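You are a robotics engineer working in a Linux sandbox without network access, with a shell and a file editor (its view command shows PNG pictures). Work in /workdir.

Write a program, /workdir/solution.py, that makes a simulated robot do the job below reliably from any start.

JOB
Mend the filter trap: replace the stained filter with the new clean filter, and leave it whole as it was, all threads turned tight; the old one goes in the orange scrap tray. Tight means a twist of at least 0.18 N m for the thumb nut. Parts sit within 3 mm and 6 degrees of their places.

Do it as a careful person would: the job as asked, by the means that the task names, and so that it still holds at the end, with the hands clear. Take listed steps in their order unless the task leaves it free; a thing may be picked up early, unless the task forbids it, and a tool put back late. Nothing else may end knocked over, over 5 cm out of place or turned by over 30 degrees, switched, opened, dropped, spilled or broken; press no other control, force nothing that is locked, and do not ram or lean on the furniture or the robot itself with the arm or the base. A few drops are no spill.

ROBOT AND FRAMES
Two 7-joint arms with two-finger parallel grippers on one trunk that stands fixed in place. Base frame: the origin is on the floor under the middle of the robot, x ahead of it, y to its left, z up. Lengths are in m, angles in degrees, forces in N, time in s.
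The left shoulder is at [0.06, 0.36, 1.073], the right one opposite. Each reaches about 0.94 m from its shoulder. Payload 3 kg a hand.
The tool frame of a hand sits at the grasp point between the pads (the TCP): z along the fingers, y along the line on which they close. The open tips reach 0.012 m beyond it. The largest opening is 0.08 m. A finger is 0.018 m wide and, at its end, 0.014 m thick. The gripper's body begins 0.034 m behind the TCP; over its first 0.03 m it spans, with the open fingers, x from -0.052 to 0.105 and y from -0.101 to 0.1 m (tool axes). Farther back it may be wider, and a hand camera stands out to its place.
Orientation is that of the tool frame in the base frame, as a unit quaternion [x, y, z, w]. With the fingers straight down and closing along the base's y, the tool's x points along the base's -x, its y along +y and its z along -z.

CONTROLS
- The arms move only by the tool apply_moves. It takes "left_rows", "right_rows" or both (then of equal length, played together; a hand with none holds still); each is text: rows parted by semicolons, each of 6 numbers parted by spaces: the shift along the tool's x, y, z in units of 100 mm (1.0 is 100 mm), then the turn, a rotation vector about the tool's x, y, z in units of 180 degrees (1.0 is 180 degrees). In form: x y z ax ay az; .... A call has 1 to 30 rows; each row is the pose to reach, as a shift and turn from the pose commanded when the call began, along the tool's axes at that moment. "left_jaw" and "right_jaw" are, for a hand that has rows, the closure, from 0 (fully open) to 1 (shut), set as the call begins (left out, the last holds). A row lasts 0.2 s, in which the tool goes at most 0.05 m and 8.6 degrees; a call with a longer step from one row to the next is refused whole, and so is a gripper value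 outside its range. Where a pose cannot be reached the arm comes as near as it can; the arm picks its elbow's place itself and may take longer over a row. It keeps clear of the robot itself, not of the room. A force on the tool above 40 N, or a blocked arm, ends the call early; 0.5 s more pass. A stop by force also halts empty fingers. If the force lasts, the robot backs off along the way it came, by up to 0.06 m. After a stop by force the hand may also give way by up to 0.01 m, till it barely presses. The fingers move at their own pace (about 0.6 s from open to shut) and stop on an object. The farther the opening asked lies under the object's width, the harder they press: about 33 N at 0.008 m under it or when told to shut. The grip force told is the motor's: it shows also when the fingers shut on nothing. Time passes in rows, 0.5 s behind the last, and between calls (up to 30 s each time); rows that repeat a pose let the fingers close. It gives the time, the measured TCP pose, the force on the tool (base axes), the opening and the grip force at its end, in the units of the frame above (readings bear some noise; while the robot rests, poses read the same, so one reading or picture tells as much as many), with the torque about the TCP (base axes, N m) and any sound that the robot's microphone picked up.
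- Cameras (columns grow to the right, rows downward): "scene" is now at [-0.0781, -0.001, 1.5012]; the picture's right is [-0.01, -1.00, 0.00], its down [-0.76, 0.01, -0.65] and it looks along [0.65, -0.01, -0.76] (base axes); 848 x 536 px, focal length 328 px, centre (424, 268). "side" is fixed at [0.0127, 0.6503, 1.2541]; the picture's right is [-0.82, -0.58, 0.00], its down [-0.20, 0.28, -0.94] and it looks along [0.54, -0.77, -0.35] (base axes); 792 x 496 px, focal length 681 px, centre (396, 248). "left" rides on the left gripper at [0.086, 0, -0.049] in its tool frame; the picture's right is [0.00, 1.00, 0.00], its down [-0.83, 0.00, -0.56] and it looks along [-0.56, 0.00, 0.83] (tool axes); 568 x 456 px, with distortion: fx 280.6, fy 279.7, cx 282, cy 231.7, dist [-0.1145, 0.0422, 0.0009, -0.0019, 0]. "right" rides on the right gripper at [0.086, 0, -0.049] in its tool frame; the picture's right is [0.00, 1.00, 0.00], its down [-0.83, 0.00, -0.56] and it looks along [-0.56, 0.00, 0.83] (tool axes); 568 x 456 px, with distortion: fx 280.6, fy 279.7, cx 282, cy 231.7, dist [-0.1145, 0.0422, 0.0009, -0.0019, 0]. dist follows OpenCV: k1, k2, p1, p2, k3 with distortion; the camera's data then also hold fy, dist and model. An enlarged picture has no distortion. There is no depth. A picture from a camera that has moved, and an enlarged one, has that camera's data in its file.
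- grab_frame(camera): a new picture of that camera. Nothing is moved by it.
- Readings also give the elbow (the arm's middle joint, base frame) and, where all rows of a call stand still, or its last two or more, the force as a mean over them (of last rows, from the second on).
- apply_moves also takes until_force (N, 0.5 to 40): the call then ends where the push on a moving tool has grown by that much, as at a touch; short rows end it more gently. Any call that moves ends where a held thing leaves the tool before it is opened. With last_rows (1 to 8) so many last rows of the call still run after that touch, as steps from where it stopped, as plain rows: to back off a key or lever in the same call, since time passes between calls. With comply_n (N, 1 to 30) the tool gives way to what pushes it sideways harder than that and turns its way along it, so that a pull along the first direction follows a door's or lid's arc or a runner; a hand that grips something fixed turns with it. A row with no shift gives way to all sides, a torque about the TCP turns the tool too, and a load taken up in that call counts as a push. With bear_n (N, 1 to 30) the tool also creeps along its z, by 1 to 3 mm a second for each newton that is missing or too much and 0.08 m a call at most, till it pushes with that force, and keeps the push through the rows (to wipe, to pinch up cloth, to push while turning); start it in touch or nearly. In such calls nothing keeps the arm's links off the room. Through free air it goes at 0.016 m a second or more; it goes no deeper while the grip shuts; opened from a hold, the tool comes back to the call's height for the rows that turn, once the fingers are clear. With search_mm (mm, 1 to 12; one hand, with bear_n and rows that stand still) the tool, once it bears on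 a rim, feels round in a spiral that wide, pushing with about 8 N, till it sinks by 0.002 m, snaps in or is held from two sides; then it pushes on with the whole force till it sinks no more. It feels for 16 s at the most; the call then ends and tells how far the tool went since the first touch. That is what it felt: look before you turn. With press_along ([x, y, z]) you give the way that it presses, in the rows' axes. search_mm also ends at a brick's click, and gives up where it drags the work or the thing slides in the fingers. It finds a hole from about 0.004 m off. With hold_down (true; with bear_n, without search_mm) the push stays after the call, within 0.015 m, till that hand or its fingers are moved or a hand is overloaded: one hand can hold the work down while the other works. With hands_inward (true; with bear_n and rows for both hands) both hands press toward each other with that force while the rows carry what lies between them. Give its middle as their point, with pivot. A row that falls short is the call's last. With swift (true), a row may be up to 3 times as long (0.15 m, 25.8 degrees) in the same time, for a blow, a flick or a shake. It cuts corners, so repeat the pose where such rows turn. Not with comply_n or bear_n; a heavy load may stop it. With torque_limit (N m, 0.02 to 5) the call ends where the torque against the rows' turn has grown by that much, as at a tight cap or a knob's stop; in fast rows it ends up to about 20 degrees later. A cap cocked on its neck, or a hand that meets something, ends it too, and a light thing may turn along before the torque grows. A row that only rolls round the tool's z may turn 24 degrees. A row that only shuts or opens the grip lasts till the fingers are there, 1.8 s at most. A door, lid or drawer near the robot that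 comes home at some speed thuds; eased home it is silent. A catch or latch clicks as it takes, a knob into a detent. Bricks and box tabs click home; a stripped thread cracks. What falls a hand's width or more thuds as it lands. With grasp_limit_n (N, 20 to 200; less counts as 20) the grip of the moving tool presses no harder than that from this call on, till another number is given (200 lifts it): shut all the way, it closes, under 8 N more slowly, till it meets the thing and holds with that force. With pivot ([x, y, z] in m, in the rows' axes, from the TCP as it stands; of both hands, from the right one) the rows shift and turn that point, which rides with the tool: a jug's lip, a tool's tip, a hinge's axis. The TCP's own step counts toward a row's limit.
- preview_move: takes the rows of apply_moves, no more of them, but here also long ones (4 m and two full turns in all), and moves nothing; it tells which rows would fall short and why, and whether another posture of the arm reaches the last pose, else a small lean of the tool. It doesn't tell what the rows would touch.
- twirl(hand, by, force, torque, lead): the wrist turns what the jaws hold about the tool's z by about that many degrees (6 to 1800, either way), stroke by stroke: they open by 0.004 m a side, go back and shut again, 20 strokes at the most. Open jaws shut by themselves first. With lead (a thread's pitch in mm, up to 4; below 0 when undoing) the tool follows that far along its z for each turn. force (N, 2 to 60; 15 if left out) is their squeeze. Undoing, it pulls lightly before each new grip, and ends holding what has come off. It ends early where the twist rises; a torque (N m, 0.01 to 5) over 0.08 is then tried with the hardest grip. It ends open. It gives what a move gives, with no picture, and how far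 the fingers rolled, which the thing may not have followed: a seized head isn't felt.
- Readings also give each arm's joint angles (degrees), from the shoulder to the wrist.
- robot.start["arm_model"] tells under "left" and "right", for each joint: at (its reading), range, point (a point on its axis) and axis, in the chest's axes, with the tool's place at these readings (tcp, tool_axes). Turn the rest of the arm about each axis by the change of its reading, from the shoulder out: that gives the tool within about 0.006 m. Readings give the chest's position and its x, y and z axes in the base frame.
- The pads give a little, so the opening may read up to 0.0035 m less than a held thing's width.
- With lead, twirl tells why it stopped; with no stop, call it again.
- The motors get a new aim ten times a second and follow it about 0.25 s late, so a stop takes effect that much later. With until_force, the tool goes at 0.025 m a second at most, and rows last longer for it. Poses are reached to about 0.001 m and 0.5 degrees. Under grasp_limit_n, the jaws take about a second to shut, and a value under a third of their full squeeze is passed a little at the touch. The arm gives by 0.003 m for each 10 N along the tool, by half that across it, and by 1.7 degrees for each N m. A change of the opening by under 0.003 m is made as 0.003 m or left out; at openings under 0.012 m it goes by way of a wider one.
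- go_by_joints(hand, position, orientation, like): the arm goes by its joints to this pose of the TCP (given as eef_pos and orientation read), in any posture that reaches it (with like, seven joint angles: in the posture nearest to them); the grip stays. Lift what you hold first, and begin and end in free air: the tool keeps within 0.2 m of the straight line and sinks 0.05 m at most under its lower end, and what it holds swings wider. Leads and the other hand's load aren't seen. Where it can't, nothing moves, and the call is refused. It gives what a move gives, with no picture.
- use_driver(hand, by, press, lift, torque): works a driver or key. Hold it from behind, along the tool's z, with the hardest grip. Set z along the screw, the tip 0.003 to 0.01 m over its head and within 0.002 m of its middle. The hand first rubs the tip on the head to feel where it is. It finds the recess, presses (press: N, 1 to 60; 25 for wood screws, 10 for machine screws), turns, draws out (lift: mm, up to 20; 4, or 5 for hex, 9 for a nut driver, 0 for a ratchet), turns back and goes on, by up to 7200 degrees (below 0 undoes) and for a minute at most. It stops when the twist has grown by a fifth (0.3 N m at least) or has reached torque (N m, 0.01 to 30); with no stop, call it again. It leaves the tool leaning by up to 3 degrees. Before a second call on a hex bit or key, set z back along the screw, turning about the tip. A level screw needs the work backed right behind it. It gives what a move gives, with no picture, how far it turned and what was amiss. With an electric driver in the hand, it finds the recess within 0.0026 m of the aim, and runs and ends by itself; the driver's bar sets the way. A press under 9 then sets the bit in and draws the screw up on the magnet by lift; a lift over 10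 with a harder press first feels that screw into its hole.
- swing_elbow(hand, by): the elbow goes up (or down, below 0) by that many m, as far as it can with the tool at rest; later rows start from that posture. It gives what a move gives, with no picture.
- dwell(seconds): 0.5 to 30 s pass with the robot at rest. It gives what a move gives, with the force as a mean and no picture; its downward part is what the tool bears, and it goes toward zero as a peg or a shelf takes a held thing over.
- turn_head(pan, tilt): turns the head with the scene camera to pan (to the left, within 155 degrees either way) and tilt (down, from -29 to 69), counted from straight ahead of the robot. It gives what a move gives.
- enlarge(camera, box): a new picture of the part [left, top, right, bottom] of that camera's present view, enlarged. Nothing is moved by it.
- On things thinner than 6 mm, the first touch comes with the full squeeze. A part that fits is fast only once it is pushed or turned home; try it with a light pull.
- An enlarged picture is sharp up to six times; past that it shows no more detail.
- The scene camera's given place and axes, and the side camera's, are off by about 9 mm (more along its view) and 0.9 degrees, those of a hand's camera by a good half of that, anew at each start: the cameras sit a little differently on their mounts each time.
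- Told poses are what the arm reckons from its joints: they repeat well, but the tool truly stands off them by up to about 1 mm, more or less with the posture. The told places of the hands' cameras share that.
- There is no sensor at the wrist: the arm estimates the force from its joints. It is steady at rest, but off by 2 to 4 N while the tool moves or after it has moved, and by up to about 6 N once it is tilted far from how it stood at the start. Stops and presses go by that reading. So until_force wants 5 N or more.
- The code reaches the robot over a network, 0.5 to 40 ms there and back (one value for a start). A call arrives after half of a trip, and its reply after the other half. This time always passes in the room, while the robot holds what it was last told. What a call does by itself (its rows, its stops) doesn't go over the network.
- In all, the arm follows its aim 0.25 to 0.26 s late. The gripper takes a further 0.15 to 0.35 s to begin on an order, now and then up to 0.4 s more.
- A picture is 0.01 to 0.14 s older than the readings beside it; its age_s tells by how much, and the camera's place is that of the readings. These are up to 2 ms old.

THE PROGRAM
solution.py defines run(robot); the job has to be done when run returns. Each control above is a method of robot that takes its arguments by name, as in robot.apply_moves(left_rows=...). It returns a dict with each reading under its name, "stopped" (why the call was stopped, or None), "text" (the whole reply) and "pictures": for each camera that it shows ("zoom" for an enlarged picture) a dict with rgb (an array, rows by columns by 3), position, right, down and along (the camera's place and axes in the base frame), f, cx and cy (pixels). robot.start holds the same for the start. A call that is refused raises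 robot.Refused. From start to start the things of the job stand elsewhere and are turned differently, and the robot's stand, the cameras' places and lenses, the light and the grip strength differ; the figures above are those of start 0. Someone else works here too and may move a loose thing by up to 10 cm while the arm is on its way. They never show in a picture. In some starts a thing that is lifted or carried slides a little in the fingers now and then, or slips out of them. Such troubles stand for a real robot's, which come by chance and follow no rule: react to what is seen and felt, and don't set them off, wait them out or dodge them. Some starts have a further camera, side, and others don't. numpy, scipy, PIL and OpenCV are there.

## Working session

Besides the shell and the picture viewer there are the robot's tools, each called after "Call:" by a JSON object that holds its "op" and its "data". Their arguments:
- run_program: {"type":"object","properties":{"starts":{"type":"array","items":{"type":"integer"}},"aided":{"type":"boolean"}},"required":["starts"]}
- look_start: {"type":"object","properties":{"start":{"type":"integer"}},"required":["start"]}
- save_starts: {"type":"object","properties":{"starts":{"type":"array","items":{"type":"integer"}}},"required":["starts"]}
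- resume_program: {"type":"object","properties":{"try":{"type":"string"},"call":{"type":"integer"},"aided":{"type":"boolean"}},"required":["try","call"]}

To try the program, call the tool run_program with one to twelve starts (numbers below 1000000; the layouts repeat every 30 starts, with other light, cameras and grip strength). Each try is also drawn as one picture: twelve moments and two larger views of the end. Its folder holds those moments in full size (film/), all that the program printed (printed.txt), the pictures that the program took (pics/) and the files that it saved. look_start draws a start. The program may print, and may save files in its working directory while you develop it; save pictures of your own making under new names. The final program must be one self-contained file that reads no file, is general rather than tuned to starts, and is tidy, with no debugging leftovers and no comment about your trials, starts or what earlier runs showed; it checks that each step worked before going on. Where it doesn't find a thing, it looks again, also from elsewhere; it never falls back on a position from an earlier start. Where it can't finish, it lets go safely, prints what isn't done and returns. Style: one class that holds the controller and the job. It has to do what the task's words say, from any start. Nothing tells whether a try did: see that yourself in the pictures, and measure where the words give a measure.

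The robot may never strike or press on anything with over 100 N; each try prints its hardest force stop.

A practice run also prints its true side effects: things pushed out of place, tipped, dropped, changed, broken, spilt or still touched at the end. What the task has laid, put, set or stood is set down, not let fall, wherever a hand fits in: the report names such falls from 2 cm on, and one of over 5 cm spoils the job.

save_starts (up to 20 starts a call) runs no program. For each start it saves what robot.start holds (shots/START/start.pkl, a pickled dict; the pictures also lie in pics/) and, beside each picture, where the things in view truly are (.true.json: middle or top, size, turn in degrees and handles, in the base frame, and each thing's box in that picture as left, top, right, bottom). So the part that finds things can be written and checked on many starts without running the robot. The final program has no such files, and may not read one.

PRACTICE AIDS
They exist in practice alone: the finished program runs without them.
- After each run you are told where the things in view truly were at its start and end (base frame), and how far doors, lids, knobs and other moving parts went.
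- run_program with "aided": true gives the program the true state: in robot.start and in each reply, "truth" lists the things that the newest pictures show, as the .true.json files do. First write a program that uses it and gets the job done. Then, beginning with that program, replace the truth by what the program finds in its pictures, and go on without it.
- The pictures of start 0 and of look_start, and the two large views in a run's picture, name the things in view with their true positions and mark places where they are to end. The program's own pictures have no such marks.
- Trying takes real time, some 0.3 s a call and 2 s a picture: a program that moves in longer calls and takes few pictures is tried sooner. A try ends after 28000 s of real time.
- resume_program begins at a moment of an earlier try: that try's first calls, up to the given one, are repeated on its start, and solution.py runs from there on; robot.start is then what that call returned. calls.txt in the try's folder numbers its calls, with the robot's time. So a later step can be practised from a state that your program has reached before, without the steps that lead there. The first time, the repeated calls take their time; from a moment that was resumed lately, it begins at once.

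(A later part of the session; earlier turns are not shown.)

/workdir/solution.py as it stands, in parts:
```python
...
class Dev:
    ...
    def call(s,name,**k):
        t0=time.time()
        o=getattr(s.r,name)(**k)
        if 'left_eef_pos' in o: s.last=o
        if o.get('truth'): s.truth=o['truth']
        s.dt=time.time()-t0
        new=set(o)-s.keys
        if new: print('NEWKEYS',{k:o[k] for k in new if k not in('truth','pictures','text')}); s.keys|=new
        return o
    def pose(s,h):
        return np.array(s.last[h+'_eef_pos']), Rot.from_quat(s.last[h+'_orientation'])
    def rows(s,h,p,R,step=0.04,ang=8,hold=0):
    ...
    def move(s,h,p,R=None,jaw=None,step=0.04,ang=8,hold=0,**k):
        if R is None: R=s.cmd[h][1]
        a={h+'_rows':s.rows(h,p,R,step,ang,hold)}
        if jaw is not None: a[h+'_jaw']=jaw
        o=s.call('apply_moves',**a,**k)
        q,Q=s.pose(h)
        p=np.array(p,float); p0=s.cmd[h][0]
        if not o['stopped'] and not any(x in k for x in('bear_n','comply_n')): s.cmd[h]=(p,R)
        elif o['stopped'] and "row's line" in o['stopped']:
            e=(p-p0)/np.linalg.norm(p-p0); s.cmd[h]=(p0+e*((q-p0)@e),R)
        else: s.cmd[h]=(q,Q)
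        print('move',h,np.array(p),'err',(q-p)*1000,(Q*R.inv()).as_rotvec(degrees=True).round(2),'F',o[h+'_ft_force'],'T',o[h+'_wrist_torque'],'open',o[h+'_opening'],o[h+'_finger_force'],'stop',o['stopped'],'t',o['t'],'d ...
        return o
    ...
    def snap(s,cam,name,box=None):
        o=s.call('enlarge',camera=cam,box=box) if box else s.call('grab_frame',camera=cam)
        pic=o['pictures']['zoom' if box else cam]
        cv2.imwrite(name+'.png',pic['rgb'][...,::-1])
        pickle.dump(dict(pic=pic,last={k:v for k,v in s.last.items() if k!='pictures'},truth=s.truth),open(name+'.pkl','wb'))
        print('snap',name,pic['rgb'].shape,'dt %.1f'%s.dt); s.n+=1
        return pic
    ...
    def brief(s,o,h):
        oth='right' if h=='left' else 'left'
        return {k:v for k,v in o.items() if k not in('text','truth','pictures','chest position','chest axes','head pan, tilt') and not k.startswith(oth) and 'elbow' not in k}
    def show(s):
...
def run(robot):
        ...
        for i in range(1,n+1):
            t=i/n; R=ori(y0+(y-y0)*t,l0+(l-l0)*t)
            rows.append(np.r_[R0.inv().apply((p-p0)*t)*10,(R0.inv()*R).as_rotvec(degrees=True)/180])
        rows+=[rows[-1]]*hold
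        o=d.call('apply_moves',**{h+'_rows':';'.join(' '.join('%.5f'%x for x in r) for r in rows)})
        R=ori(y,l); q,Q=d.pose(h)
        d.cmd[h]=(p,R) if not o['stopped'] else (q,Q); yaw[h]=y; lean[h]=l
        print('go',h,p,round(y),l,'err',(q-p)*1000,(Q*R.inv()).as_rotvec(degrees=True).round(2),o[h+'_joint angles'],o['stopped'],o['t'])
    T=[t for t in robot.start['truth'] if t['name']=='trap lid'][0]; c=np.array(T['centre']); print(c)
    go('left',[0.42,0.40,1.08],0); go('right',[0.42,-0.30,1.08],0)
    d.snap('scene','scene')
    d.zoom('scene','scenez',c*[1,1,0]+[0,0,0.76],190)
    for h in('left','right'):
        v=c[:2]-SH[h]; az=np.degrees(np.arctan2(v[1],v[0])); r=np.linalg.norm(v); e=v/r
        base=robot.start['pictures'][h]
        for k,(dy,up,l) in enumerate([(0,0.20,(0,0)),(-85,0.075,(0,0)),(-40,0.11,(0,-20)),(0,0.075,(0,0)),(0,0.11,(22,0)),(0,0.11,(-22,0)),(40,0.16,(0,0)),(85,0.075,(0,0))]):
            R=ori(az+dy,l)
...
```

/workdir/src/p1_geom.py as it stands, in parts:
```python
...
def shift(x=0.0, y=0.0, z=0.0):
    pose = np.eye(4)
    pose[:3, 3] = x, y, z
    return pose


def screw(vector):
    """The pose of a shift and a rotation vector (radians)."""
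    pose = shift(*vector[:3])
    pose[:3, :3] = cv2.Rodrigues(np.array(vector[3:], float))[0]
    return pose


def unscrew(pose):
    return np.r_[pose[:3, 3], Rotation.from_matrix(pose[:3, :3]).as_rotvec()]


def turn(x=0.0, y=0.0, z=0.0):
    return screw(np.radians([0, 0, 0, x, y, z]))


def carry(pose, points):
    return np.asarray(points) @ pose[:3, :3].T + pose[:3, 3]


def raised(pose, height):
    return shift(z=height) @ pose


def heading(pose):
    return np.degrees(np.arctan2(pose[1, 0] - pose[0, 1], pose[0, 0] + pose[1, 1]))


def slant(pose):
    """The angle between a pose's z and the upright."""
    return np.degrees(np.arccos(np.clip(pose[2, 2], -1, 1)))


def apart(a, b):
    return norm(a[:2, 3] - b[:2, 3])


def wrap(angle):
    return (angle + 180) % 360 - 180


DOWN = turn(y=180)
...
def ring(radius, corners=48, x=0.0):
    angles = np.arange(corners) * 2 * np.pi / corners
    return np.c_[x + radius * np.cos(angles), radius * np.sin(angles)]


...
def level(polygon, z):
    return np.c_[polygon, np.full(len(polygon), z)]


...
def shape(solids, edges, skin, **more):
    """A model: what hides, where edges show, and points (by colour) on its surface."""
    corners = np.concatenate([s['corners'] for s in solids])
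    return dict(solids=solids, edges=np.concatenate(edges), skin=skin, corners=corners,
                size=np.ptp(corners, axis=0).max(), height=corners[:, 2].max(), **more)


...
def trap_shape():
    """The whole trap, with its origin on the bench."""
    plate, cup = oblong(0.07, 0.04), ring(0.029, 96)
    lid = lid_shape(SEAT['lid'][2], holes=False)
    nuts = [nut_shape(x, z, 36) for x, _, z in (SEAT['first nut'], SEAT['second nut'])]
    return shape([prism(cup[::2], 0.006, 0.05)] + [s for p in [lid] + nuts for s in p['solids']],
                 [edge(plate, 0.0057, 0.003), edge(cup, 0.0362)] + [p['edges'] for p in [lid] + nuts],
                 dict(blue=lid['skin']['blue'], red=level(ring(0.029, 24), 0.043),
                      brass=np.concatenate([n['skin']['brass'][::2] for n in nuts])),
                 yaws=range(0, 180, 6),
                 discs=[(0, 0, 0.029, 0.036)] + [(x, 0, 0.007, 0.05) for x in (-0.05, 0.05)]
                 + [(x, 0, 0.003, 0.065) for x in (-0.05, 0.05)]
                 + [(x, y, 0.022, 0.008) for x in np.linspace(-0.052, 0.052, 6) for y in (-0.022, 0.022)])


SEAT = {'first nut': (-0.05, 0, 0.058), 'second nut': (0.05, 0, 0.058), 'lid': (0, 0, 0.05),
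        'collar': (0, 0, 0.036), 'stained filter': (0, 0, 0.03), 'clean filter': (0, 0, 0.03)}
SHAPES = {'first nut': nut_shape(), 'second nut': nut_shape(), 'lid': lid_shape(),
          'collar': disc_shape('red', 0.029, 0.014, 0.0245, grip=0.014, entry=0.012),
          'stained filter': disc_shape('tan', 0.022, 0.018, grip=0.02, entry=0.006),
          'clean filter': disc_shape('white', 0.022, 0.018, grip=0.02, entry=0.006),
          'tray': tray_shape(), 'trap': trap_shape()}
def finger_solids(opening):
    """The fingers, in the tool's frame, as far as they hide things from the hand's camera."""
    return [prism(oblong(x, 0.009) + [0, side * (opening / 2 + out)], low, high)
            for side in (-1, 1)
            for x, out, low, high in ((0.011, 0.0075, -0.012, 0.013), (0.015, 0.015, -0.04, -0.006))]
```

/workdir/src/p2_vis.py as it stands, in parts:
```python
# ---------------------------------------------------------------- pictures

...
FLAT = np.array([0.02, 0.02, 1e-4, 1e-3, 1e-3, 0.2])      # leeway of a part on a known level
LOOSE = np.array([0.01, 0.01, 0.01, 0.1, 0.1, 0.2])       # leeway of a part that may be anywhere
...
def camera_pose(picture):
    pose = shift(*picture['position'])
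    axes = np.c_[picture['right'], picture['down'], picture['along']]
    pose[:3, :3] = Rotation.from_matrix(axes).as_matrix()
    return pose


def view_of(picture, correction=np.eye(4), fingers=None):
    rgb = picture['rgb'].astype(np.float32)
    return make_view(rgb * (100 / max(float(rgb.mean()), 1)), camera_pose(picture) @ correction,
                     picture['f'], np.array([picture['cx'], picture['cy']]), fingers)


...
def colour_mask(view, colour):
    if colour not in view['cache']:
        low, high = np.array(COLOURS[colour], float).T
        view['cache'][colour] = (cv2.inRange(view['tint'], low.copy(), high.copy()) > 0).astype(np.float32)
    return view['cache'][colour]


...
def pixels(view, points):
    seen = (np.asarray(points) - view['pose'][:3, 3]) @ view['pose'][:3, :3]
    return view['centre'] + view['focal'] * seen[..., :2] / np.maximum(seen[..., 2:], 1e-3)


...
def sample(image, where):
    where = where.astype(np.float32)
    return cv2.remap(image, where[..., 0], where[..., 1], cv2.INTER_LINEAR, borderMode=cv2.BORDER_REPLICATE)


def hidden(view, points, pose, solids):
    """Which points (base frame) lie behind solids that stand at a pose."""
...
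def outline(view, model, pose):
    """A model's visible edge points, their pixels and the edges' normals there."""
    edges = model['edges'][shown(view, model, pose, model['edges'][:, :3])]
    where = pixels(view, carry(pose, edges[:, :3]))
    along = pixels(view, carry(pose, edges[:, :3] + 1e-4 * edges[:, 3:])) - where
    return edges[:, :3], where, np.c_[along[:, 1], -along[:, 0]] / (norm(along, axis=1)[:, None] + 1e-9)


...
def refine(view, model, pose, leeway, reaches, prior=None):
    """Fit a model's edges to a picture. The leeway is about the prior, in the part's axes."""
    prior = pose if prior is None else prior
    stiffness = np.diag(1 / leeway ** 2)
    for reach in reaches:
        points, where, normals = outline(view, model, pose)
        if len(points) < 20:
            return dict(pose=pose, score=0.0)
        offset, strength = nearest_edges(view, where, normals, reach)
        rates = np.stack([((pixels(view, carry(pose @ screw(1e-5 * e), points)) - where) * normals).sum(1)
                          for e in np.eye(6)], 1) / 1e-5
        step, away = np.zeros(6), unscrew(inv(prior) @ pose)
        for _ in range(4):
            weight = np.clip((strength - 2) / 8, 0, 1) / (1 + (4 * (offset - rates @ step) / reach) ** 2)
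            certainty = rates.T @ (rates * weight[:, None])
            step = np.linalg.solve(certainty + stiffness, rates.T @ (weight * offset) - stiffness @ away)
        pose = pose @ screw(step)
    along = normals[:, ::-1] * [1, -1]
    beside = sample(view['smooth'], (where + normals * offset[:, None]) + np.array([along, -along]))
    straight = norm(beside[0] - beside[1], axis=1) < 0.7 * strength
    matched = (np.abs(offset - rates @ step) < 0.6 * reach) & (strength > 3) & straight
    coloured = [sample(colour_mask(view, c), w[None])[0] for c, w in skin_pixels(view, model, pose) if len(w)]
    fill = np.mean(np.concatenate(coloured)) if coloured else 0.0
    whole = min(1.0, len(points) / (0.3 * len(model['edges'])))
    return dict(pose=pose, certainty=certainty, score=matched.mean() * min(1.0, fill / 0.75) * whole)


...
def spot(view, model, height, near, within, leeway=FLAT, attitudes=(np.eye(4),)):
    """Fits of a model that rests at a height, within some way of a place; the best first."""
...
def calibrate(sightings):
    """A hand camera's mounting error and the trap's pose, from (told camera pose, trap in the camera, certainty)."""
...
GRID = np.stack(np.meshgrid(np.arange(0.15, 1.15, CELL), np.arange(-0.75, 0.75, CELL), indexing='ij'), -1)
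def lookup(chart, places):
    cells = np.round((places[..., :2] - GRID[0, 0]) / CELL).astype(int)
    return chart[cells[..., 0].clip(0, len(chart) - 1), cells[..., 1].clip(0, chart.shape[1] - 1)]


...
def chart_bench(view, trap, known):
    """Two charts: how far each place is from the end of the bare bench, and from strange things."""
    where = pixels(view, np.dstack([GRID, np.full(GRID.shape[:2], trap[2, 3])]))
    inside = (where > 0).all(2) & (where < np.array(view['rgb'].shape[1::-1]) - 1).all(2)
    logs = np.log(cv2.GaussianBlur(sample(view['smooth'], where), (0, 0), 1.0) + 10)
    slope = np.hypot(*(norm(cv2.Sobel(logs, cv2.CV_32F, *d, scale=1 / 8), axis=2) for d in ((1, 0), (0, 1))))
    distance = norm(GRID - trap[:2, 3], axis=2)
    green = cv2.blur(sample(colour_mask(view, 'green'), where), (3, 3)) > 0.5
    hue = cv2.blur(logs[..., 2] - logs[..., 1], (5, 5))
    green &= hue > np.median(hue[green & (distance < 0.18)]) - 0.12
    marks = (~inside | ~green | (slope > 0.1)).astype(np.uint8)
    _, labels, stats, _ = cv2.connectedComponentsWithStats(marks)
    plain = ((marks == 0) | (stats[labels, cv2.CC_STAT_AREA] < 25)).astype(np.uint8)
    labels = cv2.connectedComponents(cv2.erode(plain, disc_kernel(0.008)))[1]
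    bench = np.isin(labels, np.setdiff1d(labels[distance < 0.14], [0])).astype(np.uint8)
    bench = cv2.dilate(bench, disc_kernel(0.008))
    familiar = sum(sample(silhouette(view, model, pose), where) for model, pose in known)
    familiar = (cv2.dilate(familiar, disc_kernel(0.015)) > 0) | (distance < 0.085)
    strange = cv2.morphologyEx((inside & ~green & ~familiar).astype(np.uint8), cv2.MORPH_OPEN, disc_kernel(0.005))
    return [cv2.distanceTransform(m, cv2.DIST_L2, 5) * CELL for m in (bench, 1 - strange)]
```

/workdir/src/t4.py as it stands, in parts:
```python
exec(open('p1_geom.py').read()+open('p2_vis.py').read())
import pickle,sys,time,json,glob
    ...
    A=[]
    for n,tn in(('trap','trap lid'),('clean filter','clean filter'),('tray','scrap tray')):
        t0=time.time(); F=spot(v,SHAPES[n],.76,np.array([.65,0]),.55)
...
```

View /workdir/v/b.png

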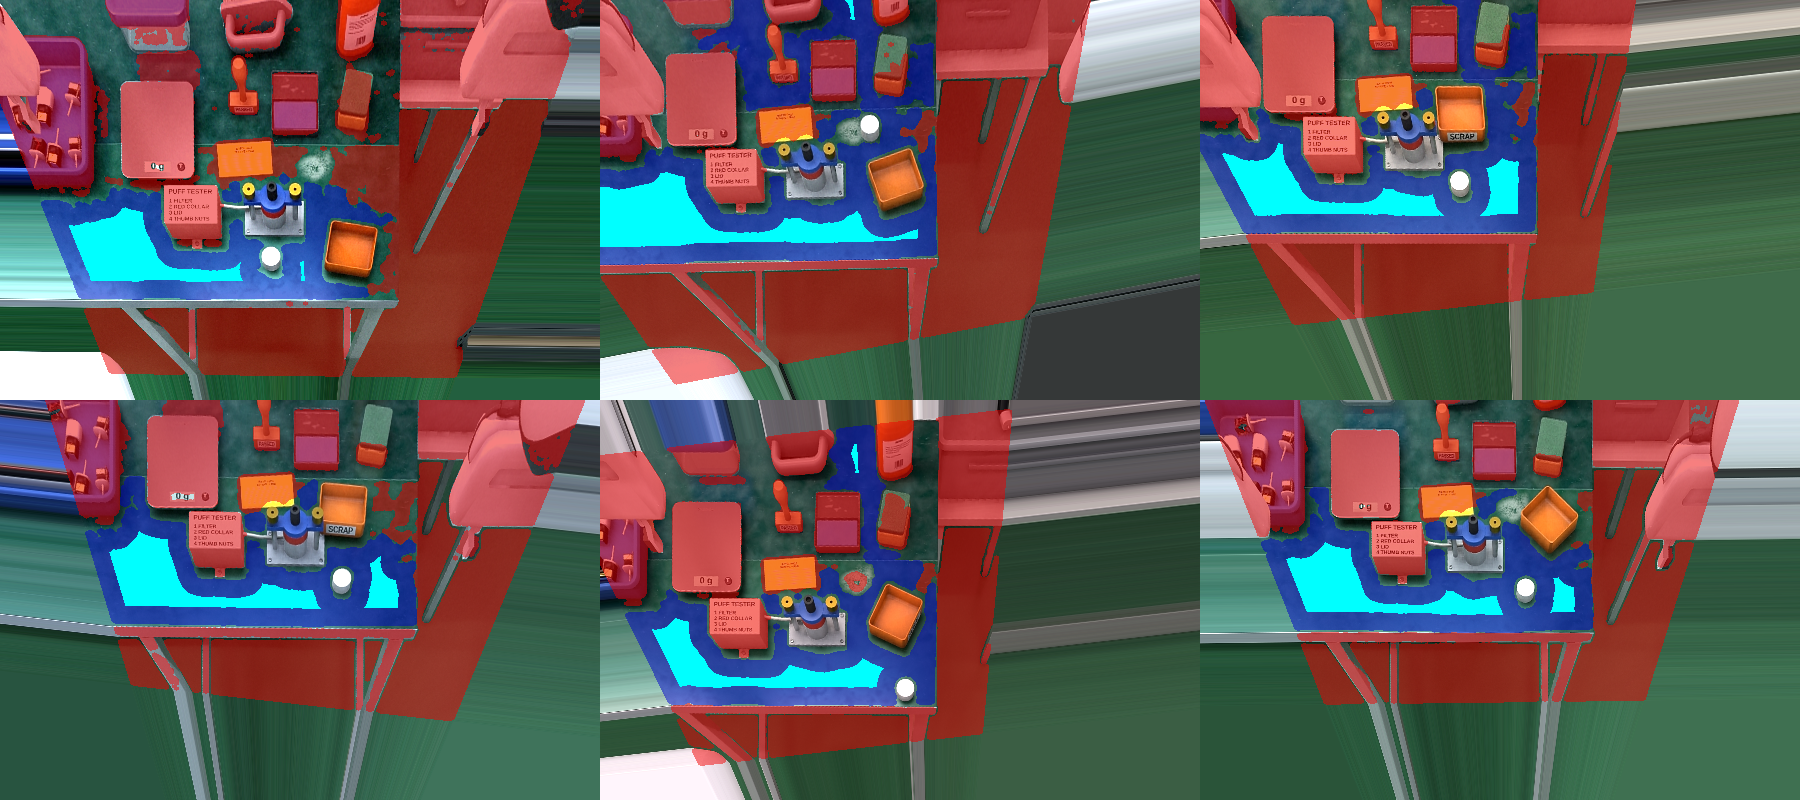

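```bash
cd /workdir/src; python - <<'E'
s=open('p2_vis.py').read()
s=s.replace("""    green &= hue > np.median(hue[green & (distance < 0.18)]) - 0.12
    marks = (~inside | ~green | (slope > 0.1)).astype(np.uint8)
""","""    alike = green & (hue > np.median(hue[green & (distance < 0.18)]) - 0.12)
    marks = (~inside | ~alike | (slope > 0.1)).astype(np.uint8)
""")
open('p2_vis.py','w').write(s)
E
cat > p3_job.py <<'E'
# ---------------------------------------------------------------- the robot and the job

HANDS = ('left', 'right')
SIDE = {'left': 1, 'right': -1}
NUTS = ('first nut', 'second nut')
BENCH_GUESS = 0.76      # a first guess of the bench's height; the hand cameras measure it
CRUISE = 0.12           # height over the bench at which a hand and its load clear the trap
EASY_REACH = 0.80       # level distance from a shoulder that needs hardly any lean
ARM_STRETCH = 0.707     # from shoulder to wrist, a little short of a straight arm
WRIST_PLAY = 140        # yaw to either side of the wrist's middle
STROKE = 270            # turn of a nut in one grip
PITCH = 0.001
TWIST = 0.28            # N m, with a margin over the 0.18 that counts as tight
FOUND = 0.45            # least score of a fit that is believed
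CALIBRATION_VIEWS = ((0, 0.075, 0, 0), (-85, 0.075, 0, 0), (-40, 0.11, 0, -20), (0, 0.11, 22, 0),
                     (0, 0.11, -22, 0), (40, 0.13, 0, 0), (85, 0.075, 0, 0))  # yaw, distance, leans


class TrapMender:
    """Controller and job. InterruptedError asks for a step anew; RuntimeError gives the job up."""

    def __init__(self, robot):
        self.robot = robot
        self.reading = robot.start
        self.aim = {hand: self.tool(hand) for hand in HANDS}
        self.shoulder = {hand: np.add(robot.start['chest position'], robot.start['arm_model'][hand]['point'][0])
                         for hand in HANDS}
        self.mount = {hand: inv(self.tool(hand)) @ camera_pose(robot.start['pictures'][hand]) for hand in HANDS}
        self.correction = {camera: np.eye(4) for camera in HANDS + ('scene',)}
        self.resting = dict.fromkeys(HANDS, False)
        self.hand = HANDS[0]        # the hand at work; the other one rests
        self.traps = {}             # the trap's pose as each hand reckons it
        self.where = {}             # the last seen pose of each part that isn't in the hand
        self.load = None            # the part in the hand
        self.grip = None            # its pose in the tool's frame
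        self.bare = self.strange = None
        self.snags = []             # places where the hand met something unforeseen

    # ------------------------------------------------------------ readings

    def call(self, control, **arguments):
        reply = getattr(self.robot, control)(**arguments)
        if 'left_eef_pos' in reply:
            self.reading = reply
        return reply

    def tool(self, hand=None):
        hand = hand or self.hand
        pose = shift(*self.reading[hand + '_eef_pos'])
        pose[:3, :3] = Rotation.from_quat(self.reading[hand + '_orientation']).as_matrix()
        return pose

    @property
    def opening(self):
        return self.reading[self.hand + '_opening']

    @property
    def trap(self):
        return self.traps[self.hand]

    @property
    def bench(self):
        return self.trap[2, 3]

    def seat(self, name):
        return self.trap @ shift(*SEAT[name])

    def holds(self, name):
        return (abs(self.opening - SHAPES[name]['width'] + 0.0007) < 0.0035
                and self.reading[self.hand + '_finger_force'] > 8)

    # ------------------------------------------------------------ reach and clearance

    def distance(self, hand, pose):
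        return norm(pose[:2, 3] - self.shoulder[hand][:2])

    def bearing(self, pose):
        x, y = pose[:2, 3] - self.shoulder[self.hand][:2]
        return np.degrees(np.arctan2(y, x))

    def wrist_middle(self, pose):
        return self.bearing(pose) - 45 * SIDE[self.hand]

    def yaw(self, pose):
        """A tool pose's yaw, counted the way round that the wrist can take."""
        middle = self.wrist_middle(pose)
        return middle + wrap(heading(pose @ DOWN) - middle)

    def stretch(self, pose):
        arm = pose[:3, 3] - 0.207 * pose[:3, 2] - self.shoulder[self.hand]
        along = arm @ pose[:3, 2]
        return np.hypot(norm(arm - along * pose[:3, 2]) - 0.088, along)

    def drawn_in(self, pose):
        """A pose, drawn toward the shoulder till it is within reach."""
        for _ in range(3):
            over = max(0.0, self.stretch(pose) - ARM_STRETCH)
            angle = np.radians(self.bearing(pose))
            pose = shift(-over * np.cos(angle), -over * np.sin(angle)) @ pose
        return pose

    def obstacles(self, but):
        """The known things as upright discs: x, y, radius and the height of the top."""
        things = dict(self.where, trap=self.trap)
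        discs = [(*carry(pose, [x, y, top])[:2], radius, carry(pose, [x, y, top])[2])
                 for name, pose in things.items() if name != but for x, y, radius, top in SHAPES[name]['discs']]
        return np.array(discs + self.snags)

    def effort(self, pose, opening, discs):
        """How awkward a tool pose is: reach, wrist, and the room left round fingers and hand."""
        over = self.stretch(pose) - ARM_STRETCH
        twisted = abs(self.yaw(pose) - self.wrist_middle(pose))
        if over > 0.002 or twisted > WRIST_PLAY:
            return np.inf
        fingers = [(x, side * (opening / 2 + out), z, radius) for side in (-1, 1) for x in (-0.004, 0.004)
                   for out, z, radius in ((0.007, 0.012, 0.008), (0.011, -0.01, 0.012))]
        body = [(x, y, -0.034, 0.014) for x in np.linspace(-0.042, 0.095, 7) for y in np.linspace(-0.09, 0.09, 9)]
        spheres = np.array(fingers + body)
        points, radii = carry(pose, spheres[:, :3]), spheres[:, 3]
        low = points[:, 2] - radii * np.hypot(*pose[:2, 2])
        beside = norm(points[:, None, :2] - discs[:, :2], axis=2) - radii[:, None] - discs[:, 2]
        known = np.maximum(beside, low[:, None] - discs[:, 3]).min(0)
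        strange = np.maximum(lookup(self.strange, points) - radii, low - self.bench - 0.05)

        def tight(gap, wanted):
            return np.sum(np.square(np.clip(1 - gap / wanted, 0, 3)))

        return (tight(known, 0.01) + 2 * tight(low[len(fingers):].min() - self.bench, 0.015)
                + 2 * tight(low.min() - self.bench, 0.001) + 0.6 * tight(strange[:len(fingers)].min(), 0.01)
                + 0.02 * tight(strange[len(fingers):].min(), 0.01) + 0.3 * tight(-over + 0.002, 0.008)
                + 0.2 * (abs(self.yaw(pose) - self.bearing(pose)) / 90) ** 2)

    def easiest(self, options, name):
        """Of (tool pose, cost) options, the one that suits the arm and the surroundings best."""
        discs, opening = self.obstacles(name), self.gape(name)
        costs = [cost + self.effort(pose, opening, discs) for pose, cost in options]
        return options[int(np.argmin(costs))][0] if options and np.isfinite(min(costs)) else None

    @staticmethod
    def gape(name):
        """The opening with which the fingers go round a part."""
        return SHAPES[name]['width'] + 0.012

    # ------------------------------------------------------------ moving

    def play(self, poses, opening=None, **options):
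        """Send the hand through poses. Tells why it was stopped, if it was."""
        hand = self.hand
        if opening is not None:
            options[hand + '_jaw'] = float(np.clip(1 - opening / 0.08, 0, 1))
        for first in range(0, len(poses), 30):
            batch, start, rows = poses[first:first + 30], self.aim[hand], [np.zeros(6)]
            for pose in batch:
                row = unscrew(inv(start) @ pose)
                if norm(row[3:] - rows[-1][3:]) > np.pi:
                    row[3:] *= 1 - 2 * np.pi / norm(row[3:])
                rows.append(row)
            text = ';'.join(' '.join('%.5f' % v for v in np.r_[10 * r[:3], r[3:] / np.pi]) for r in rows[1:])
            stopped = self.call('apply_moves', **{hand + '_rows': text}, **options)['stopped']
            self.aim[hand] = self.tool() if stopped or 'bear_n' in options else batch[-1]
            if stopped and "row's line" in stopped and norm(batch[-1][:3, 3] - start[:3, 3]) > 0.001:
                way = (batch[-1] - start)[:3, 3] / norm((batch[-1] - start)[:3, 3])
                if norm(unscrew(inv(start) @ batch[-1])[3:]) < 0.01:
                    self.aim[hand] = shift(*way * (way @ (self.tool() - start)[:3, 3])) @ start
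            if self.load and not self.holds(self.load):
                raise InterruptedError('the %s has left the fingers' % self.load)
            if stopped:
                return stopped
        return None

    def path(self, goal, step):
        """Even steps to a goal, turning the way that the wrist allows."""
        ends = (self.aim[self.hand], goal)
        states = [np.r_[pose[:3, 3], self.yaw(pose), unscrew(turn(z=-self.yaw(pose)) @ pose @ DOWN)[3:]]
                  for pose in ends]
        change = states[1] - states[0]
        angle = np.hypot(change[3], np.degrees(norm(change[4:])))
        count = int(max(1, np.ceil(norm(change[:3]) / step), np.ceil(angle / 7.5)))
        return [shift(*s[:3]) @ turn(z=s[3]) @ screw(np.r_[0, 0, 0, s[4:]]) @ DOWN
                for s in np.linspace(*states, count + 1)[1:]]

    def move(self, goal, opening=None, step=0.035):
        """Move through free air. Tells whether the hand got there."""
        for _ in range(2):
            stopped = self.play(self.path(goal, step) + [goal], opening)
            miss = unscrew(inv(self.aim[self.hand]) @ self.tool())
            if stopped:
                raise InterruptedError('the %s hand was stopped: %s' % (self.hand, stopped))
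            if norm(miss[:3]) < 0.002 and norm(miss[3:]) < 0.015:
                self.aim[self.hand] = self.aim[self.hand] @ screw(0.2 * miss)
                return True
            self.aim[self.hand] = self.tool()
        return False

    def rise(self, height, step=0.02):
        """Go straight up to a height, if the hand is lower."""
        gap = height - self.aim[self.hand][2, 3]
        if gap > 0.003:
            self.move(self.drawn_in(raised(self.aim[self.hand], gap)), step=step)

    def travel(self, goal, opening=None):
        """Up, across and down to a goal. Tells whether the hand got there."""
        self.resting[self.hand] = False
        cruise = self.bench + CRUISE
        if apart(goal, self.aim[self.hand]) > 0.015 or abs(self.yaw(goal) - self.yaw(self.aim[self.hand])) > 5:
            self.rise(cruise)
            if goal[2, 3] < cruise - 0.003:
                self.move(self.drawn_in(raised(goal, cruise - goal[2, 3])), opening)
        return self.move(goal, opening, step=0.035 if goal[2, 3] > cruise else 0.015)

    def feel(self, goal, force=6):
        """Move straight toward a goal till something is touched. Tells the way that was left."""
        for _ in range(5):
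            before = self.tool()
            stopped = self.play(self.path(goal, 0.003), until_force=force)
            left = norm((goal - self.tool())[:3, 3])
            if not stopped or left < 0.0045 or norm((before - self.tool())[:3, 3]) < 0.001:
                break
        return left if stopped else 0.0

    def roll(self, angle, sink=0.0, opening=None, **options):
        """Turn about the tool's own axis (clockwise from above) while sinking along it."""
        start, count = self.aim[self.hand], int(np.ceil(abs(angle) / 23))
        poses = [start @ shift(z=sink * t) @ turn(z=angle * t) for t in np.linspace(0, 1, count + 1)]
        return self.play(poses if opening is not None else poses[1:], opening, **options)

    def shut(self, name):
        self.play([self.aim[self.hand]], 0, grasp_limit_n=SHAPES[name]['squeeze'])
        if not self.holds(name):
            self.play([self.aim[self.hand]] * 4)
        return self.holds(name)

    def open(self, opening):
        self.load = None
        for _ in range(3):
            self.play([self.aim[self.hand]], opening)
            if self.opening > opening - 0.004:
                break

    def rest(self):
        """Take the working hand up and aside."""
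        if not self.resting[self.hand]:
            x, y, z = self.shoulder[self.hand] + [0.33, 0.07 * SIDE[self.hand], 0.04]
            if self.traps:
                self.rise(self.bench + CRUISE + 0.05)
            self.move(shift(x, y, z) @ DOWN, step=0.045)
            self.resting[self.hand] = True

    def rest_both(self):
        for hand in sorted(HANDS, key=lambda h: h != self.hand):
            self.use(hand)
        self.rest()

    def use(self, hand):
        if hand != self.hand:
            self.rest()
            self.hand = hand

    # ------------------------------------------------------------ looking

    def look(self, point=None, radius=None, camera=None):
        """A sharp view of what lies within a radius of a point, or all that the camera sees."""
        camera = camera or self.hand
        on_hand = camera in HANDS
        lens = self.robot.start['pictures'][camera] if on_hand else self.call(
            'grab_frame', camera=camera)['pictures'][camera]
        size = np.array(lens['rgb'].shape[1::-1])
        half, middle = size / 2, size / 2
        if point is not None:
            pose = (self.tool() @ self.mount[camera] if on_hand else camera_pose(lens)) @ self.correction[camera]
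            middle = pixels(dict(pose=pose, focal=lens['f'], centre=[lens['cx'], lens['cy']]), point)
            half = half * np.clip(lens['f'] * radius / norm(point - pose[:3, 3]) / half[0], 0.17, 1)
            middle = np.clip(middle, half, size - half)
        box = [int(round(v)) for v in np.r_[middle - half, middle + half]]
        picture = self.call('enlarge', camera=camera, box=box)['pictures']['zoom']
        fingers = (self.tool(), finger_solids(self.opening)) if on_hand else None
        return view_of(picture, self.correction[camera], fingers)

    def overlook(self, pose, height, yaw=0):
        """Hold the camera so that it looks down on a place from a height."""
        above = shift(*pose[:2, 3], self.bench + height) @ turn(z=self.bearing(pose) + yaw) @ DOWN
        self.travel(self.drawn_in(above @ shift(x=0.6 * max(0, height - 0.12))), 0.08 if not self.load else None)

    def inspect(self, name, guess, spread=0.012):
        """The pose of a part that should be close to a guess, or None."""
        model = SHAPES[name]
        view = self.look(carry(guess, [0, 0, model['height'] / 2]), 0.62 * model['size'] + spread + 0.008)
        yaws = model['yaws'] if len(model['yaws']) < 5 else (0, -4, 4)
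        fit = search(view, model, [guess @ turn(z=yaw) for yaw in yaws], spread, LOOSE)
        return fit['pose'] if fit['score'] > FOUND else None

    def scan(self, view, name, near, within):
        """The likeliest pose of a part in a wide view, or None."""
        model = SHAPES[name]
        fits = spot(view, model, self.bench, near[:3, 3], within, LOOSE if view['fingers'] else FLAT)
        if name in SEAT:
            seat = self.seat(name)
            fits.append(search(view, model, [seat @ turn(z=yaw) for yaw in model['yaws'][:3]], 0.015, LOOSE))
        twin = [self.where[n] for n in NUTS if name in NUTS and n != name and n in self.where]
        fits = [fit for fit in fits if fit['score'] > FOUND and all(apart(fit['pose'], t) > 0.018 for t in twin)]
        return max(fits, key=lambda fit: fit['score'])['pose'] if fits else None

    def hunt(self, name):
        """Find a part that isn't where it was: from above, with the head, then all over the bench."""
        last = self.where.pop(name, self.trap)
        places = [(last, 0.17, 0), (last, 0.22, -70), None, (last, 0.22, 70)]
        places += [(shift(x, y) @ self.trap, 0.22, 0) for x in (-0.1, 0.1) for y in (-0.2, 0, 0.2, 0.4)]
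        for place in places:
            if place is None:
                self.rest_both()
                view = self.look(self.trap[:3, 3], 0.45, 'scene')
            else:
                self.use(min(HANDS, key=lambda h: self.distance(h, place[0]) - 0.1 * (h == self.hand)))
                self.overlook(*place)
                view = self.look()
            pose = self.scan(view, name, last, 0.5)
            if pose is not None:
                self.where[name] = pose
                return
        raise RuntimeError('the %s is nowhere to be seen' % name)

    def check_grip(self):
        """Measure how the load sits in the fingers. Tells how far it has shifted (m)."""
        model, tool, before = SHAPES[self.load], self.tool(), self.grip
        view = self.look(carry(tool @ before, [0, 0, model['height'] / 2]), 0.7 * model['size'] + 0.012)
        normal = tool[:3, 3] - view['pose'][:3, 3]
        yaws = model['yaws'] if len(model['yaws']) < 5 else (0,)
        for tilts, spread in (((0,), 0.004), ((0, -10, 10, -20, 20, -35, 35), 0.012)):
            guesses = [tool @ turn(y=tilt) @ before @ turn(z=yaw) for tilt in tilts for yaw in yaws]
            fit = search(view, model, guesses, spread, LOOSE, normal)
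            if fit['score'] > 0.6:
                break
        if fit['score'] > FOUND:
            self.grip = inv(tool) @ fit['pose']
            if self.load != 'lid':
                self.grip = self.grip @ turn(z=-heading(inv(before) @ self.grip))
        return norm((self.grip - before)[:3, 3])

    # ------------------------------------------------------------ the survey

    def find_trap(self):
        """A rough pose of the trap from the head's camera."""
        for pan, tilt in ((5, 47), (5, 35), (35, 47), (-25, 47), (5, 60)):
            self.call('turn_head', pan=pan, tilt=tilt)
            ahead = carry(turn(z=pan), [0.72 / np.tan(np.radians(tilt)), 0, BENCH_GUESS])
            view = self.look(ahead, 0.58, 'scene')
            for height in BENCH_GUESS + np.array([0, -0.06, 0.06]):
                fits = spot(view, SHAPES['trap'], height, ahead, 0.5)
                if fits and fits[0]['score'] > 0.35:
                    return view, fits[0]['pose']
        raise RuntimeError('the trap is nowhere to be seen')

    def measure_trap(self, rough):
        """Look at the trap from all round, which tells its pose and how the hand's camera sits."""
        model, sightings = SHAPES['trap'], []
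        self.traps[self.hand] = rough
        for height, yaw in ((0.23, 0), (0.2, -50), (0.2, 50)):
            self.overlook(rough, height, yaw)
            view = self.look(carry(rough, [0, 0, 0.04]), 0.15)
            fits = [search(view, model, [raised(rough, z) @ turn(z=a) for z in (0, -0.02, 0.02) for a in (0, -5, 5)],
                           0.06, LOOSE)]
            if fits[0]['score'] > FOUND:
                self.traps[self.hand] = fits[0]['pose']
                break
        else:
            raise RuntimeError('the %s hand does not see the trap' % self.hand)
        for yaw, distance, sideways, forward in CALIBRATION_VIEWS:
            middle = shift(*carry(self.trap, [0, 0, 0.065]))
            self.travel(self.drawn_in(middle @ turn(z=self.bearing(middle) + yaw) @ DOWN
                                      @ turn(sideways, forward) @ shift(z=-distance)))
            view = self.look(middle[:3, 3], 0.095)
            fit = search(view, model, [raised(self.trap, z) for z in (0, -0.006, 0.006)], 0.02, LOOSE)
            if fit['score'] > FOUND:
                told = view['pose'] @ inv(self.correction[self.hand])
                sightings.append((told, inv(view['pose']) @ fit['pose'], fit['certainty']))
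                self.correction[self.hand], self.traps[self.hand] = calibrate(sightings)
        if len(sightings) < 4:
            raise RuntimeError('the %s hand sees the trap too poorly' % self.hand)

    def survey(self):
        self.rest_both()
        view, rough = self.find_trap()
        for hand in sorted(HANDS, key=lambda h: -self.distance(h, rough)):
            self.use(hand)
            self.measure_trap(next(iter(self.traps.values()), rough))
        self.where = {name: self.seat(name) for name in SEAT if name != 'clean filter'}
        guess = shift(*(self.trap - rough)[:3, 3]) @ rough
        view['pose'], told = guess @ inv(rough) @ view['pose'], view['pose']
        self.correction['scene'] = inv(told) @ view['pose']
        known = [(SHAPES['trap'], self.trap)]
        for name in ('tray', 'clean filter'):
            fits = spot(view, SHAPES[name], self.bench, self.trap[:3, 3], 0.42)
            if fits and fits[0]['score'] > FOUND:
                self.where[name] = fits[0]['pose']
                known.append((SHAPES[name], fits[0]['pose']))
        self.bare, self.strange = chart_bench(view, self.trap, known)
        for name in ('tray', 'clean filter'):
            if name not in self.where:
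                self.hunt(name)

    # ------------------------------------------------------------ picking up

    def grasps(self, name, onward):
        """Ways to take a part: (tool pose, cost). A far goal asks for a leaning grip."""
        model, pose = SHAPES[name], self.where[name]
        if name != 'lid':
            pose = pose @ turn(z=-heading(pose))
        if slant(pose) < 4:
            pose = shift(*carry(pose, [0, 0, model['grip']])) @ turn(z=heading(pose)) @ shift(z=-model['grip'])
        wanted = np.degrees((onward - EASY_REACH + 0.008) / 0.207)
        return [(pose @ shift(z=model['grip']) @ turn(z=yaw) @ DOWN @ turn(y=lean),
                 0.15 * abs(lean) + 0.5 * max(0, wanted - abs(lean)))
                for yaw in ((90, 270) if name == 'lid' else range(0, 360, 10))
                for lean in (0, *[s * a for a in (1, 2, 4, 7, 10, 14, 18, 23) for s in (-1, 1)])]

    def pick(self, name, goal):
        """Take a part up with the hand that best serves its way to a goal."""
        for _ in range(6):
            source = self.where[name]
            able = [h for h in HANDS if self.distance(h, source) < EASY_REACH]
            self.use(min(able, key=lambda h: max(self.distance(h, source), self.distance(h, goal)))
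                     if able else min(HANDS, key=lambda h: self.distance(h, source)))
            onward = self.distance(self.hand, goal) if self.serves(goal) else 0
            grasp = self.easiest(self.grasps(name, onward), name)
            if grasp is None:
                raise RuntimeError('the %s is out of reach' % name)
            self.travel(self.drawn_in(grasp @ shift(z=-0.055)), 0.08)
            seen = self.inspect(name, source)
            if seen is None:
                self.hunt(name)
                continue
            self.where[name] = seen
            if apart(seen, source) > 0.01 or abs(slant(seen) - slant(source)) > 8:
                continue
            options = [(pose, cost + norm(unscrew(inv(grasp) @ pose)[3:])) for pose, cost in self.grasps(name, onward)]
            grasp = self.easiest(options, name)
            if grasp is not None and self.take(name, grasp):
                return
        raise RuntimeError('the %s could not be picked up' % name)

    def take(self, name, grasp):
        """Go round a part, grip it and lift it. Tells whether it came along."""
        self.travel(self.drawn_in(grasp @ shift(z=-0.045)), self.gape(name))
        if self.feel(grasp, 9) > 0.003:
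            self.snags += [(*carry(self.tool(), [0, side * (self.opening / 2 + 0.007), 0])[:2], 0.002,
                            self.tool()[2, 3] - 0.012) for side in (-1, 1)]
        elif self.shut(name):
            self.load, self.grip = name, inv(self.tool()) @ self.where.pop(name)
            self.snags = []
            if self.draw_out():
                self.check_grip()
                return True
            self.where[name] = self.tool() @ self.grip
        self.open(self.gape(name))
        self.move(self.drawn_in(self.aim[self.hand] @ shift(z=-0.05)), step=0.015)
        return False

    def draw_out(self):
        """Lift the load gently off what it sits on. Tells whether it came free."""
        return self.feel(self.drawn_in(raised(self.aim[self.hand], 0.025)), 15) < 0.004

    def serves(self, goal):
        """Whether the working hand should go to a goal, rather than hand its load over."""
        return self.distance(self.hand, goal) < max(EASY_REACH, min(self.distance(h, goal) for h in HANDS) + 0.001)

    # ------------------------------------------------------------ putting down

    def holds_for(self, target, yaws=None, cost=0.0):
        """Ways to hold the load at a target: (tool pose, cost). It may tip a little, for reach."""
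        if yaws is None:
            yaws = (0, 180) if self.load == 'lid' else range(0, 360, 10)
        angle = np.radians(self.bearing(target))
        outward = np.array([np.sin(angle), -np.cos(angle), 0])
        tips = (0,) if self.distance(self.hand, target) < EASY_REACH - 0.03 else (0, 1, 2, 3.5)
        return [(shift(*target[:3, 3]) @ turn(*tip * outward) @ shift(*-target[:3, 3]) @ target @ turn(z=yaw)
                 @ inv(self.grip), cost + 0.25 * tip ** 2) for yaw in yaws for tip in tips]

    def bring_over(self, options, height):
        """Hold the load a height over its place, as its grip is seen to be. Gives the tool's goal."""
        goal = self.easiest(options, self.load)
        if goal is None:
            raise InterruptedError('the %s cannot be held at its place' % self.load)
        target = goal @ self.grip
        self.travel(self.drawn_in(raised(goal, height + 0.012)))
        self.check_grip()
        goal = target @ inv(self.grip)
        self.move(raised(goal, height), step=0.01)
        return goal

    def release(self):
        """Let go of the load where it stands, and see how it lies. Gives its pose, or None."""
        name, pose = self.load, self.tool() @ self.grip
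        self.where[name] = pose
        self.open(self.gape(name))
        self.move(self.drawn_in(self.aim[self.hand] @ shift(z=-0.055)), step=0.015)
        seen = self.inspect(name, pose)
        if seen is not None:
            self.where[name] = seen
        return seen

    def free_places(self, hands):
        """Places on the bare bench for the load, within easy reach of some hands: (pose, cost)."""
        model = SHAPES[self.load]
        places = GRID[::4, ::4].reshape(-1, 2)
        places = places[(lookup(self.bare, places) > 0.025) & (norm(places - self.trap[:2, 3], axis=1) < 0.55)]
        others = np.array([(*carry(pose, [x, y, 0])[:2], radius) for name, pose in self.where.items()
                           for x, y, radius in SHAPES[name].get('room', [(0, 0, 0.07)])] + [s[:3] for s in self.snags])
        cost = norm(places - self.trap[:2, 3], axis=1)
        for hand in hands:
            reach = norm(places - self.shoulder[hand][:2], axis=1)
            across = SIDE[hand] * (self.shoulder[hand][1] - places[:, 1])
            cost += 30 * np.maximum(reach - 0.76, 0) + 10 * np.maximum(0.36 - reach, 0) + np.maximum(across - 0.4, 0)
        found = []
        for yaw in (range(0, 180, 30) if self.load == 'lid' else (0,)):
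            gap = np.inf
            for x, y, radius in model['room']:
                at = places + carry(turn(z=yaw), [x, y, 0])[:2]
                beside = (norm(at[:, None] - others[:, :2], axis=2) - others[:, 2]).min(1)
                gap = np.minimum(gap, np.minimum(lookup(self.bare, at), beside + 0.01) - radius)
            total = cost + 0.3 * np.square(np.maximum(1 - gap / 0.022, 0))
            found += [(shift(*places[i], self.bench) @ turn(z=yaw), total[i]) for i in np.argsort(total)[:20]]
        return sorted(found, key=lambda place: place[1])[:20]

    def looks_bare(self, target):
        """Whether the hand's camera sees bare bench at a target."""
        model = SHAPES[self.load]
        view = self.look(target[:3, 3], model['size'])
        points = carry(target, np.concatenate([level(ring(r * share, 12, x), 0) for x, _, r in model['room']
                                               for share in (0.3, 0.6, 0.9)]))
        points = points[~hidden(view, points, *view['fingers'])
                        & ~hidden(view, points, self.tool() @ self.grip, model['solids'])]
        return len(points) < 5 or sample(colour_mask(view, 'green'), pixels(view, points)[None]).mean() > 0.7

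    def put_on_bench(self, hands=()):
        for attempt in range(5):
            yaws = None if self.load == 'lid' else range(0, 360, 30)
            goal = self.easiest([option for place, cost in self.free_places({self.hand, *hands})
                                 for option in self.holds_for(place, yaws, 3 * cost)], self.load)
            if goal is None:
                break
            target = goal @ self.grip
            self.travel(self.drawn_in(raised(goal, self.bench + CRUISE - goal[2, 3])))
            if attempt > 2 or self.looks_bare(target):
                goal = self.bring_over([(goal, 0)], 0.035)
                if 0 < self.feel(raised(goal, -0.007)) < 0.012:
                    return self.release()
                self.rise(self.bench + CRUISE)
            self.snags.append((*target[:2, 3], 0.03, self.bench + 0.03))
        raise RuntimeError('there is no free place for the %s' % self.load)

    def see_tray(self):
        """Look at the tray from above; where it has gone, find it again."""
        self.overlook(self.where['tray'], CRUISE + 0.03)
        pose = self.scan(self.look(), 'tray', self.where['tray'], 0.25)
        if pose is not None:
            self.where['tray'] = pose
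        return pose is not None

    def put_in_tray(self):
        tray, depth = self.where['tray'], SHAPES['tray']['floor']
        options = [option for x in np.linspace(-0.021, 0.021, 5) for y in np.linspace(-0.018, 0.018, 5)
                   for option in self.holds_for(shift(*carry(tray, [x, y, 0])[:2], self.bench + depth),
                                                range(0, 360, 15), 20 * np.hypot(x, y))]
        goal = self.bring_over(options, 0.035)
        if self.feel(raised(goal, -0.007)) > 0.016:
            self.rise(self.bench + CRUISE)
            return False
        self.release()
        return True

    def put_in_trap(self):
        """Lower the load into its seat, feeling round where it catches. Tells whether it went home."""
        name = self.load
        for _ in range(3):
            goal = self.bring_over(self.holds_for(self.seat(name)), SHAPES[name]['entry'] + 0.005)
            self.feel(raised(goal, -0.004))
            if self.tool()[2, 3] > goal[2, 3] + 0.0025:
                self.play([self.aim[self.hand]], bear_n=8, search_mm=2.5)
                self.feel(raised(self.aim[self.hand], goal[2, 3] - 0.004 - self.aim[self.hand][2, 3]))
            if self.tool()[2, 3] < goal[2, 3] + 0.0025:
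                self.release()
                return True
            self.draw_out()
        return False

    def sits(self, name, within=0.0025):
        seat, pose = self.seat(name), self.where[name]
        return apart(pose, seat) < within and abs(pose[2, 3] - seat[2, 3]) < 0.003 and slant(pose) < 5

    # ------------------------------------------------------------ the nuts

    def over_stud(self, name, yaw_from_middle):
        """The tool pose that grips a nut on its stud, leaning no more than the reach demands."""
        at = shift(*carry(self.where.get(name, self.seat(name)), [0, 0, SHAPES[name]['grip']]))
        angle = np.radians(self.bearing(at))
        for tip in np.arange(0, 6, 0.5):
            pose = (at @ turn(tip * np.sin(angle), -tip * np.cos(angle))
                    @ turn(z=self.wrist_middle(at) + yaw_from_middle) @ DOWN)
            if self.stretch(pose) < ARM_STRETCH:
                return pose
        raise RuntimeError('the %s is out of reach' % name)

    def go_round_nut(self, name, yaw_from_middle):
        """Bring the open fingers round a nut that is on its stud."""
        self.use(min(HANDS, key=lambda h: self.distance(h, self.seat(name))))
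        self.travel(self.over_stud(name, yaw_from_middle) @ shift(z=-0.05), self.gape(name))
        seen = self.inspect(name, self.where[name])
        if seen is None or apart(seen, self.seat(name)) > 0.003:
            self.hunt(name)
            return False
        self.where[name] = raised(self.seat(name), max(0, seen[2, 3] - self.seat(name)[2, 3]))
        if self.feel(self.over_stud(name, yaw_from_middle), 9) > 0.003:
            raise InterruptedError('the fingers do not get round the %s' % name)
        return True

    def comes_up(self):
        """Pull lightly on the gripped nut. Tells whether it follows the hand."""
        start, low = self.aim[self.hand], self.tool()[2, 3]
        self.play([start @ shift(z=-0.0045)] * 2)
        free = self.tool()[2, 3] - low > 0.003
        if not free:
            self.play([start])
        return free

    def unscrew_nut(self, name):
        """Turn a nut off its stud and lift it. Tells whether it was on the stud."""
        if not self.go_round_nut(name, -STROKE / 2):
            return False
        for _ in range(16):
            self.roll(-STROKE, -PITCH * STROKE / 360, 0, grasp_limit_n=200)
            if not self.holds(name):
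                raise InterruptedError('the %s is not between the fingers' % name)
            if self.comes_up():
                del self.where[name]
                self.load, self.grip = name, DOWN @ shift(z=-SHAPES[name]['grip'])
                if self.draw_out():
                    self.check_grip()
                    return True
                self.where[name] = self.tool() @ self.grip
                raise InterruptedError('the %s is still caught' % name)
            self.open(self.gape(name))
            self.roll(self.wrist_middle(self.tool()) * -1 + self.yaw(self.aim[self.hand]) + STROKE / 2)
        raise InterruptedError('the %s does not come off' % name)

    def start_nut(self):
        """Set the held nut on its stud and turn it till the thread holds. Tells whether it does."""
        name = self.load
        for _ in range(3):
            upright = self.over_stud(name, STROKE / 2) @ DOWN @ shift(z=-SHAPES[name]['grip'])
            upright = upright @ turn(z=heading(DOWN @ self.grip))
            goal = self.bring_over([(upright @ inv(self.grip), 0)], SHAPES[name]['entry'] + 0.005)
            self.feel(raised(goal, 0.001))
            start = self.aim[self.hand] @ self.grip
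            self.play([start @ shift(z=-0.0005 - PITCH * a / 360) @ turn(z=-a) @ inv(self.grip)
                       for a in np.linspace(0, 240, 31)[1:]])
            if not self.comes_up():
                self.where[name] = raised(self.seat(name), (self.tool() @ self.grip - self.seat(name))[2, 3])
                self.open(self.gape(name))
                return True
            self.draw_out()
        return False

    def tighten_nut(self, name):
        """Run a started nut down and tighten it; the open fingers are round it. Tells whether it is tight."""
        lowest = self.seat(name)[2, 3]
        for _ in range(14):
            self.roll(self.yaw(self.aim[self.hand]) - self.wrist_middle(self.tool()) - STROKE / 2)
            self.move(self.over_stud(name, STROKE / 2))
            if not self.shut(name):
                return False
            sink = min(PITCH * STROKE / 360, max(0, self.where[name][2, 3] - lowest))
            stopped = self.roll(STROKE, sink, torque_limit=TWIST)
            self.where[name] = raised(self.where[name], -sink)
            self.open(self.gape(name))
            if (stopped or not sink) and self.twist_holds():
                self.move(self.aim[self.hand] @ shift(z=-0.05), step=0.015)
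                seen = self.inspect(name, self.seat(name))
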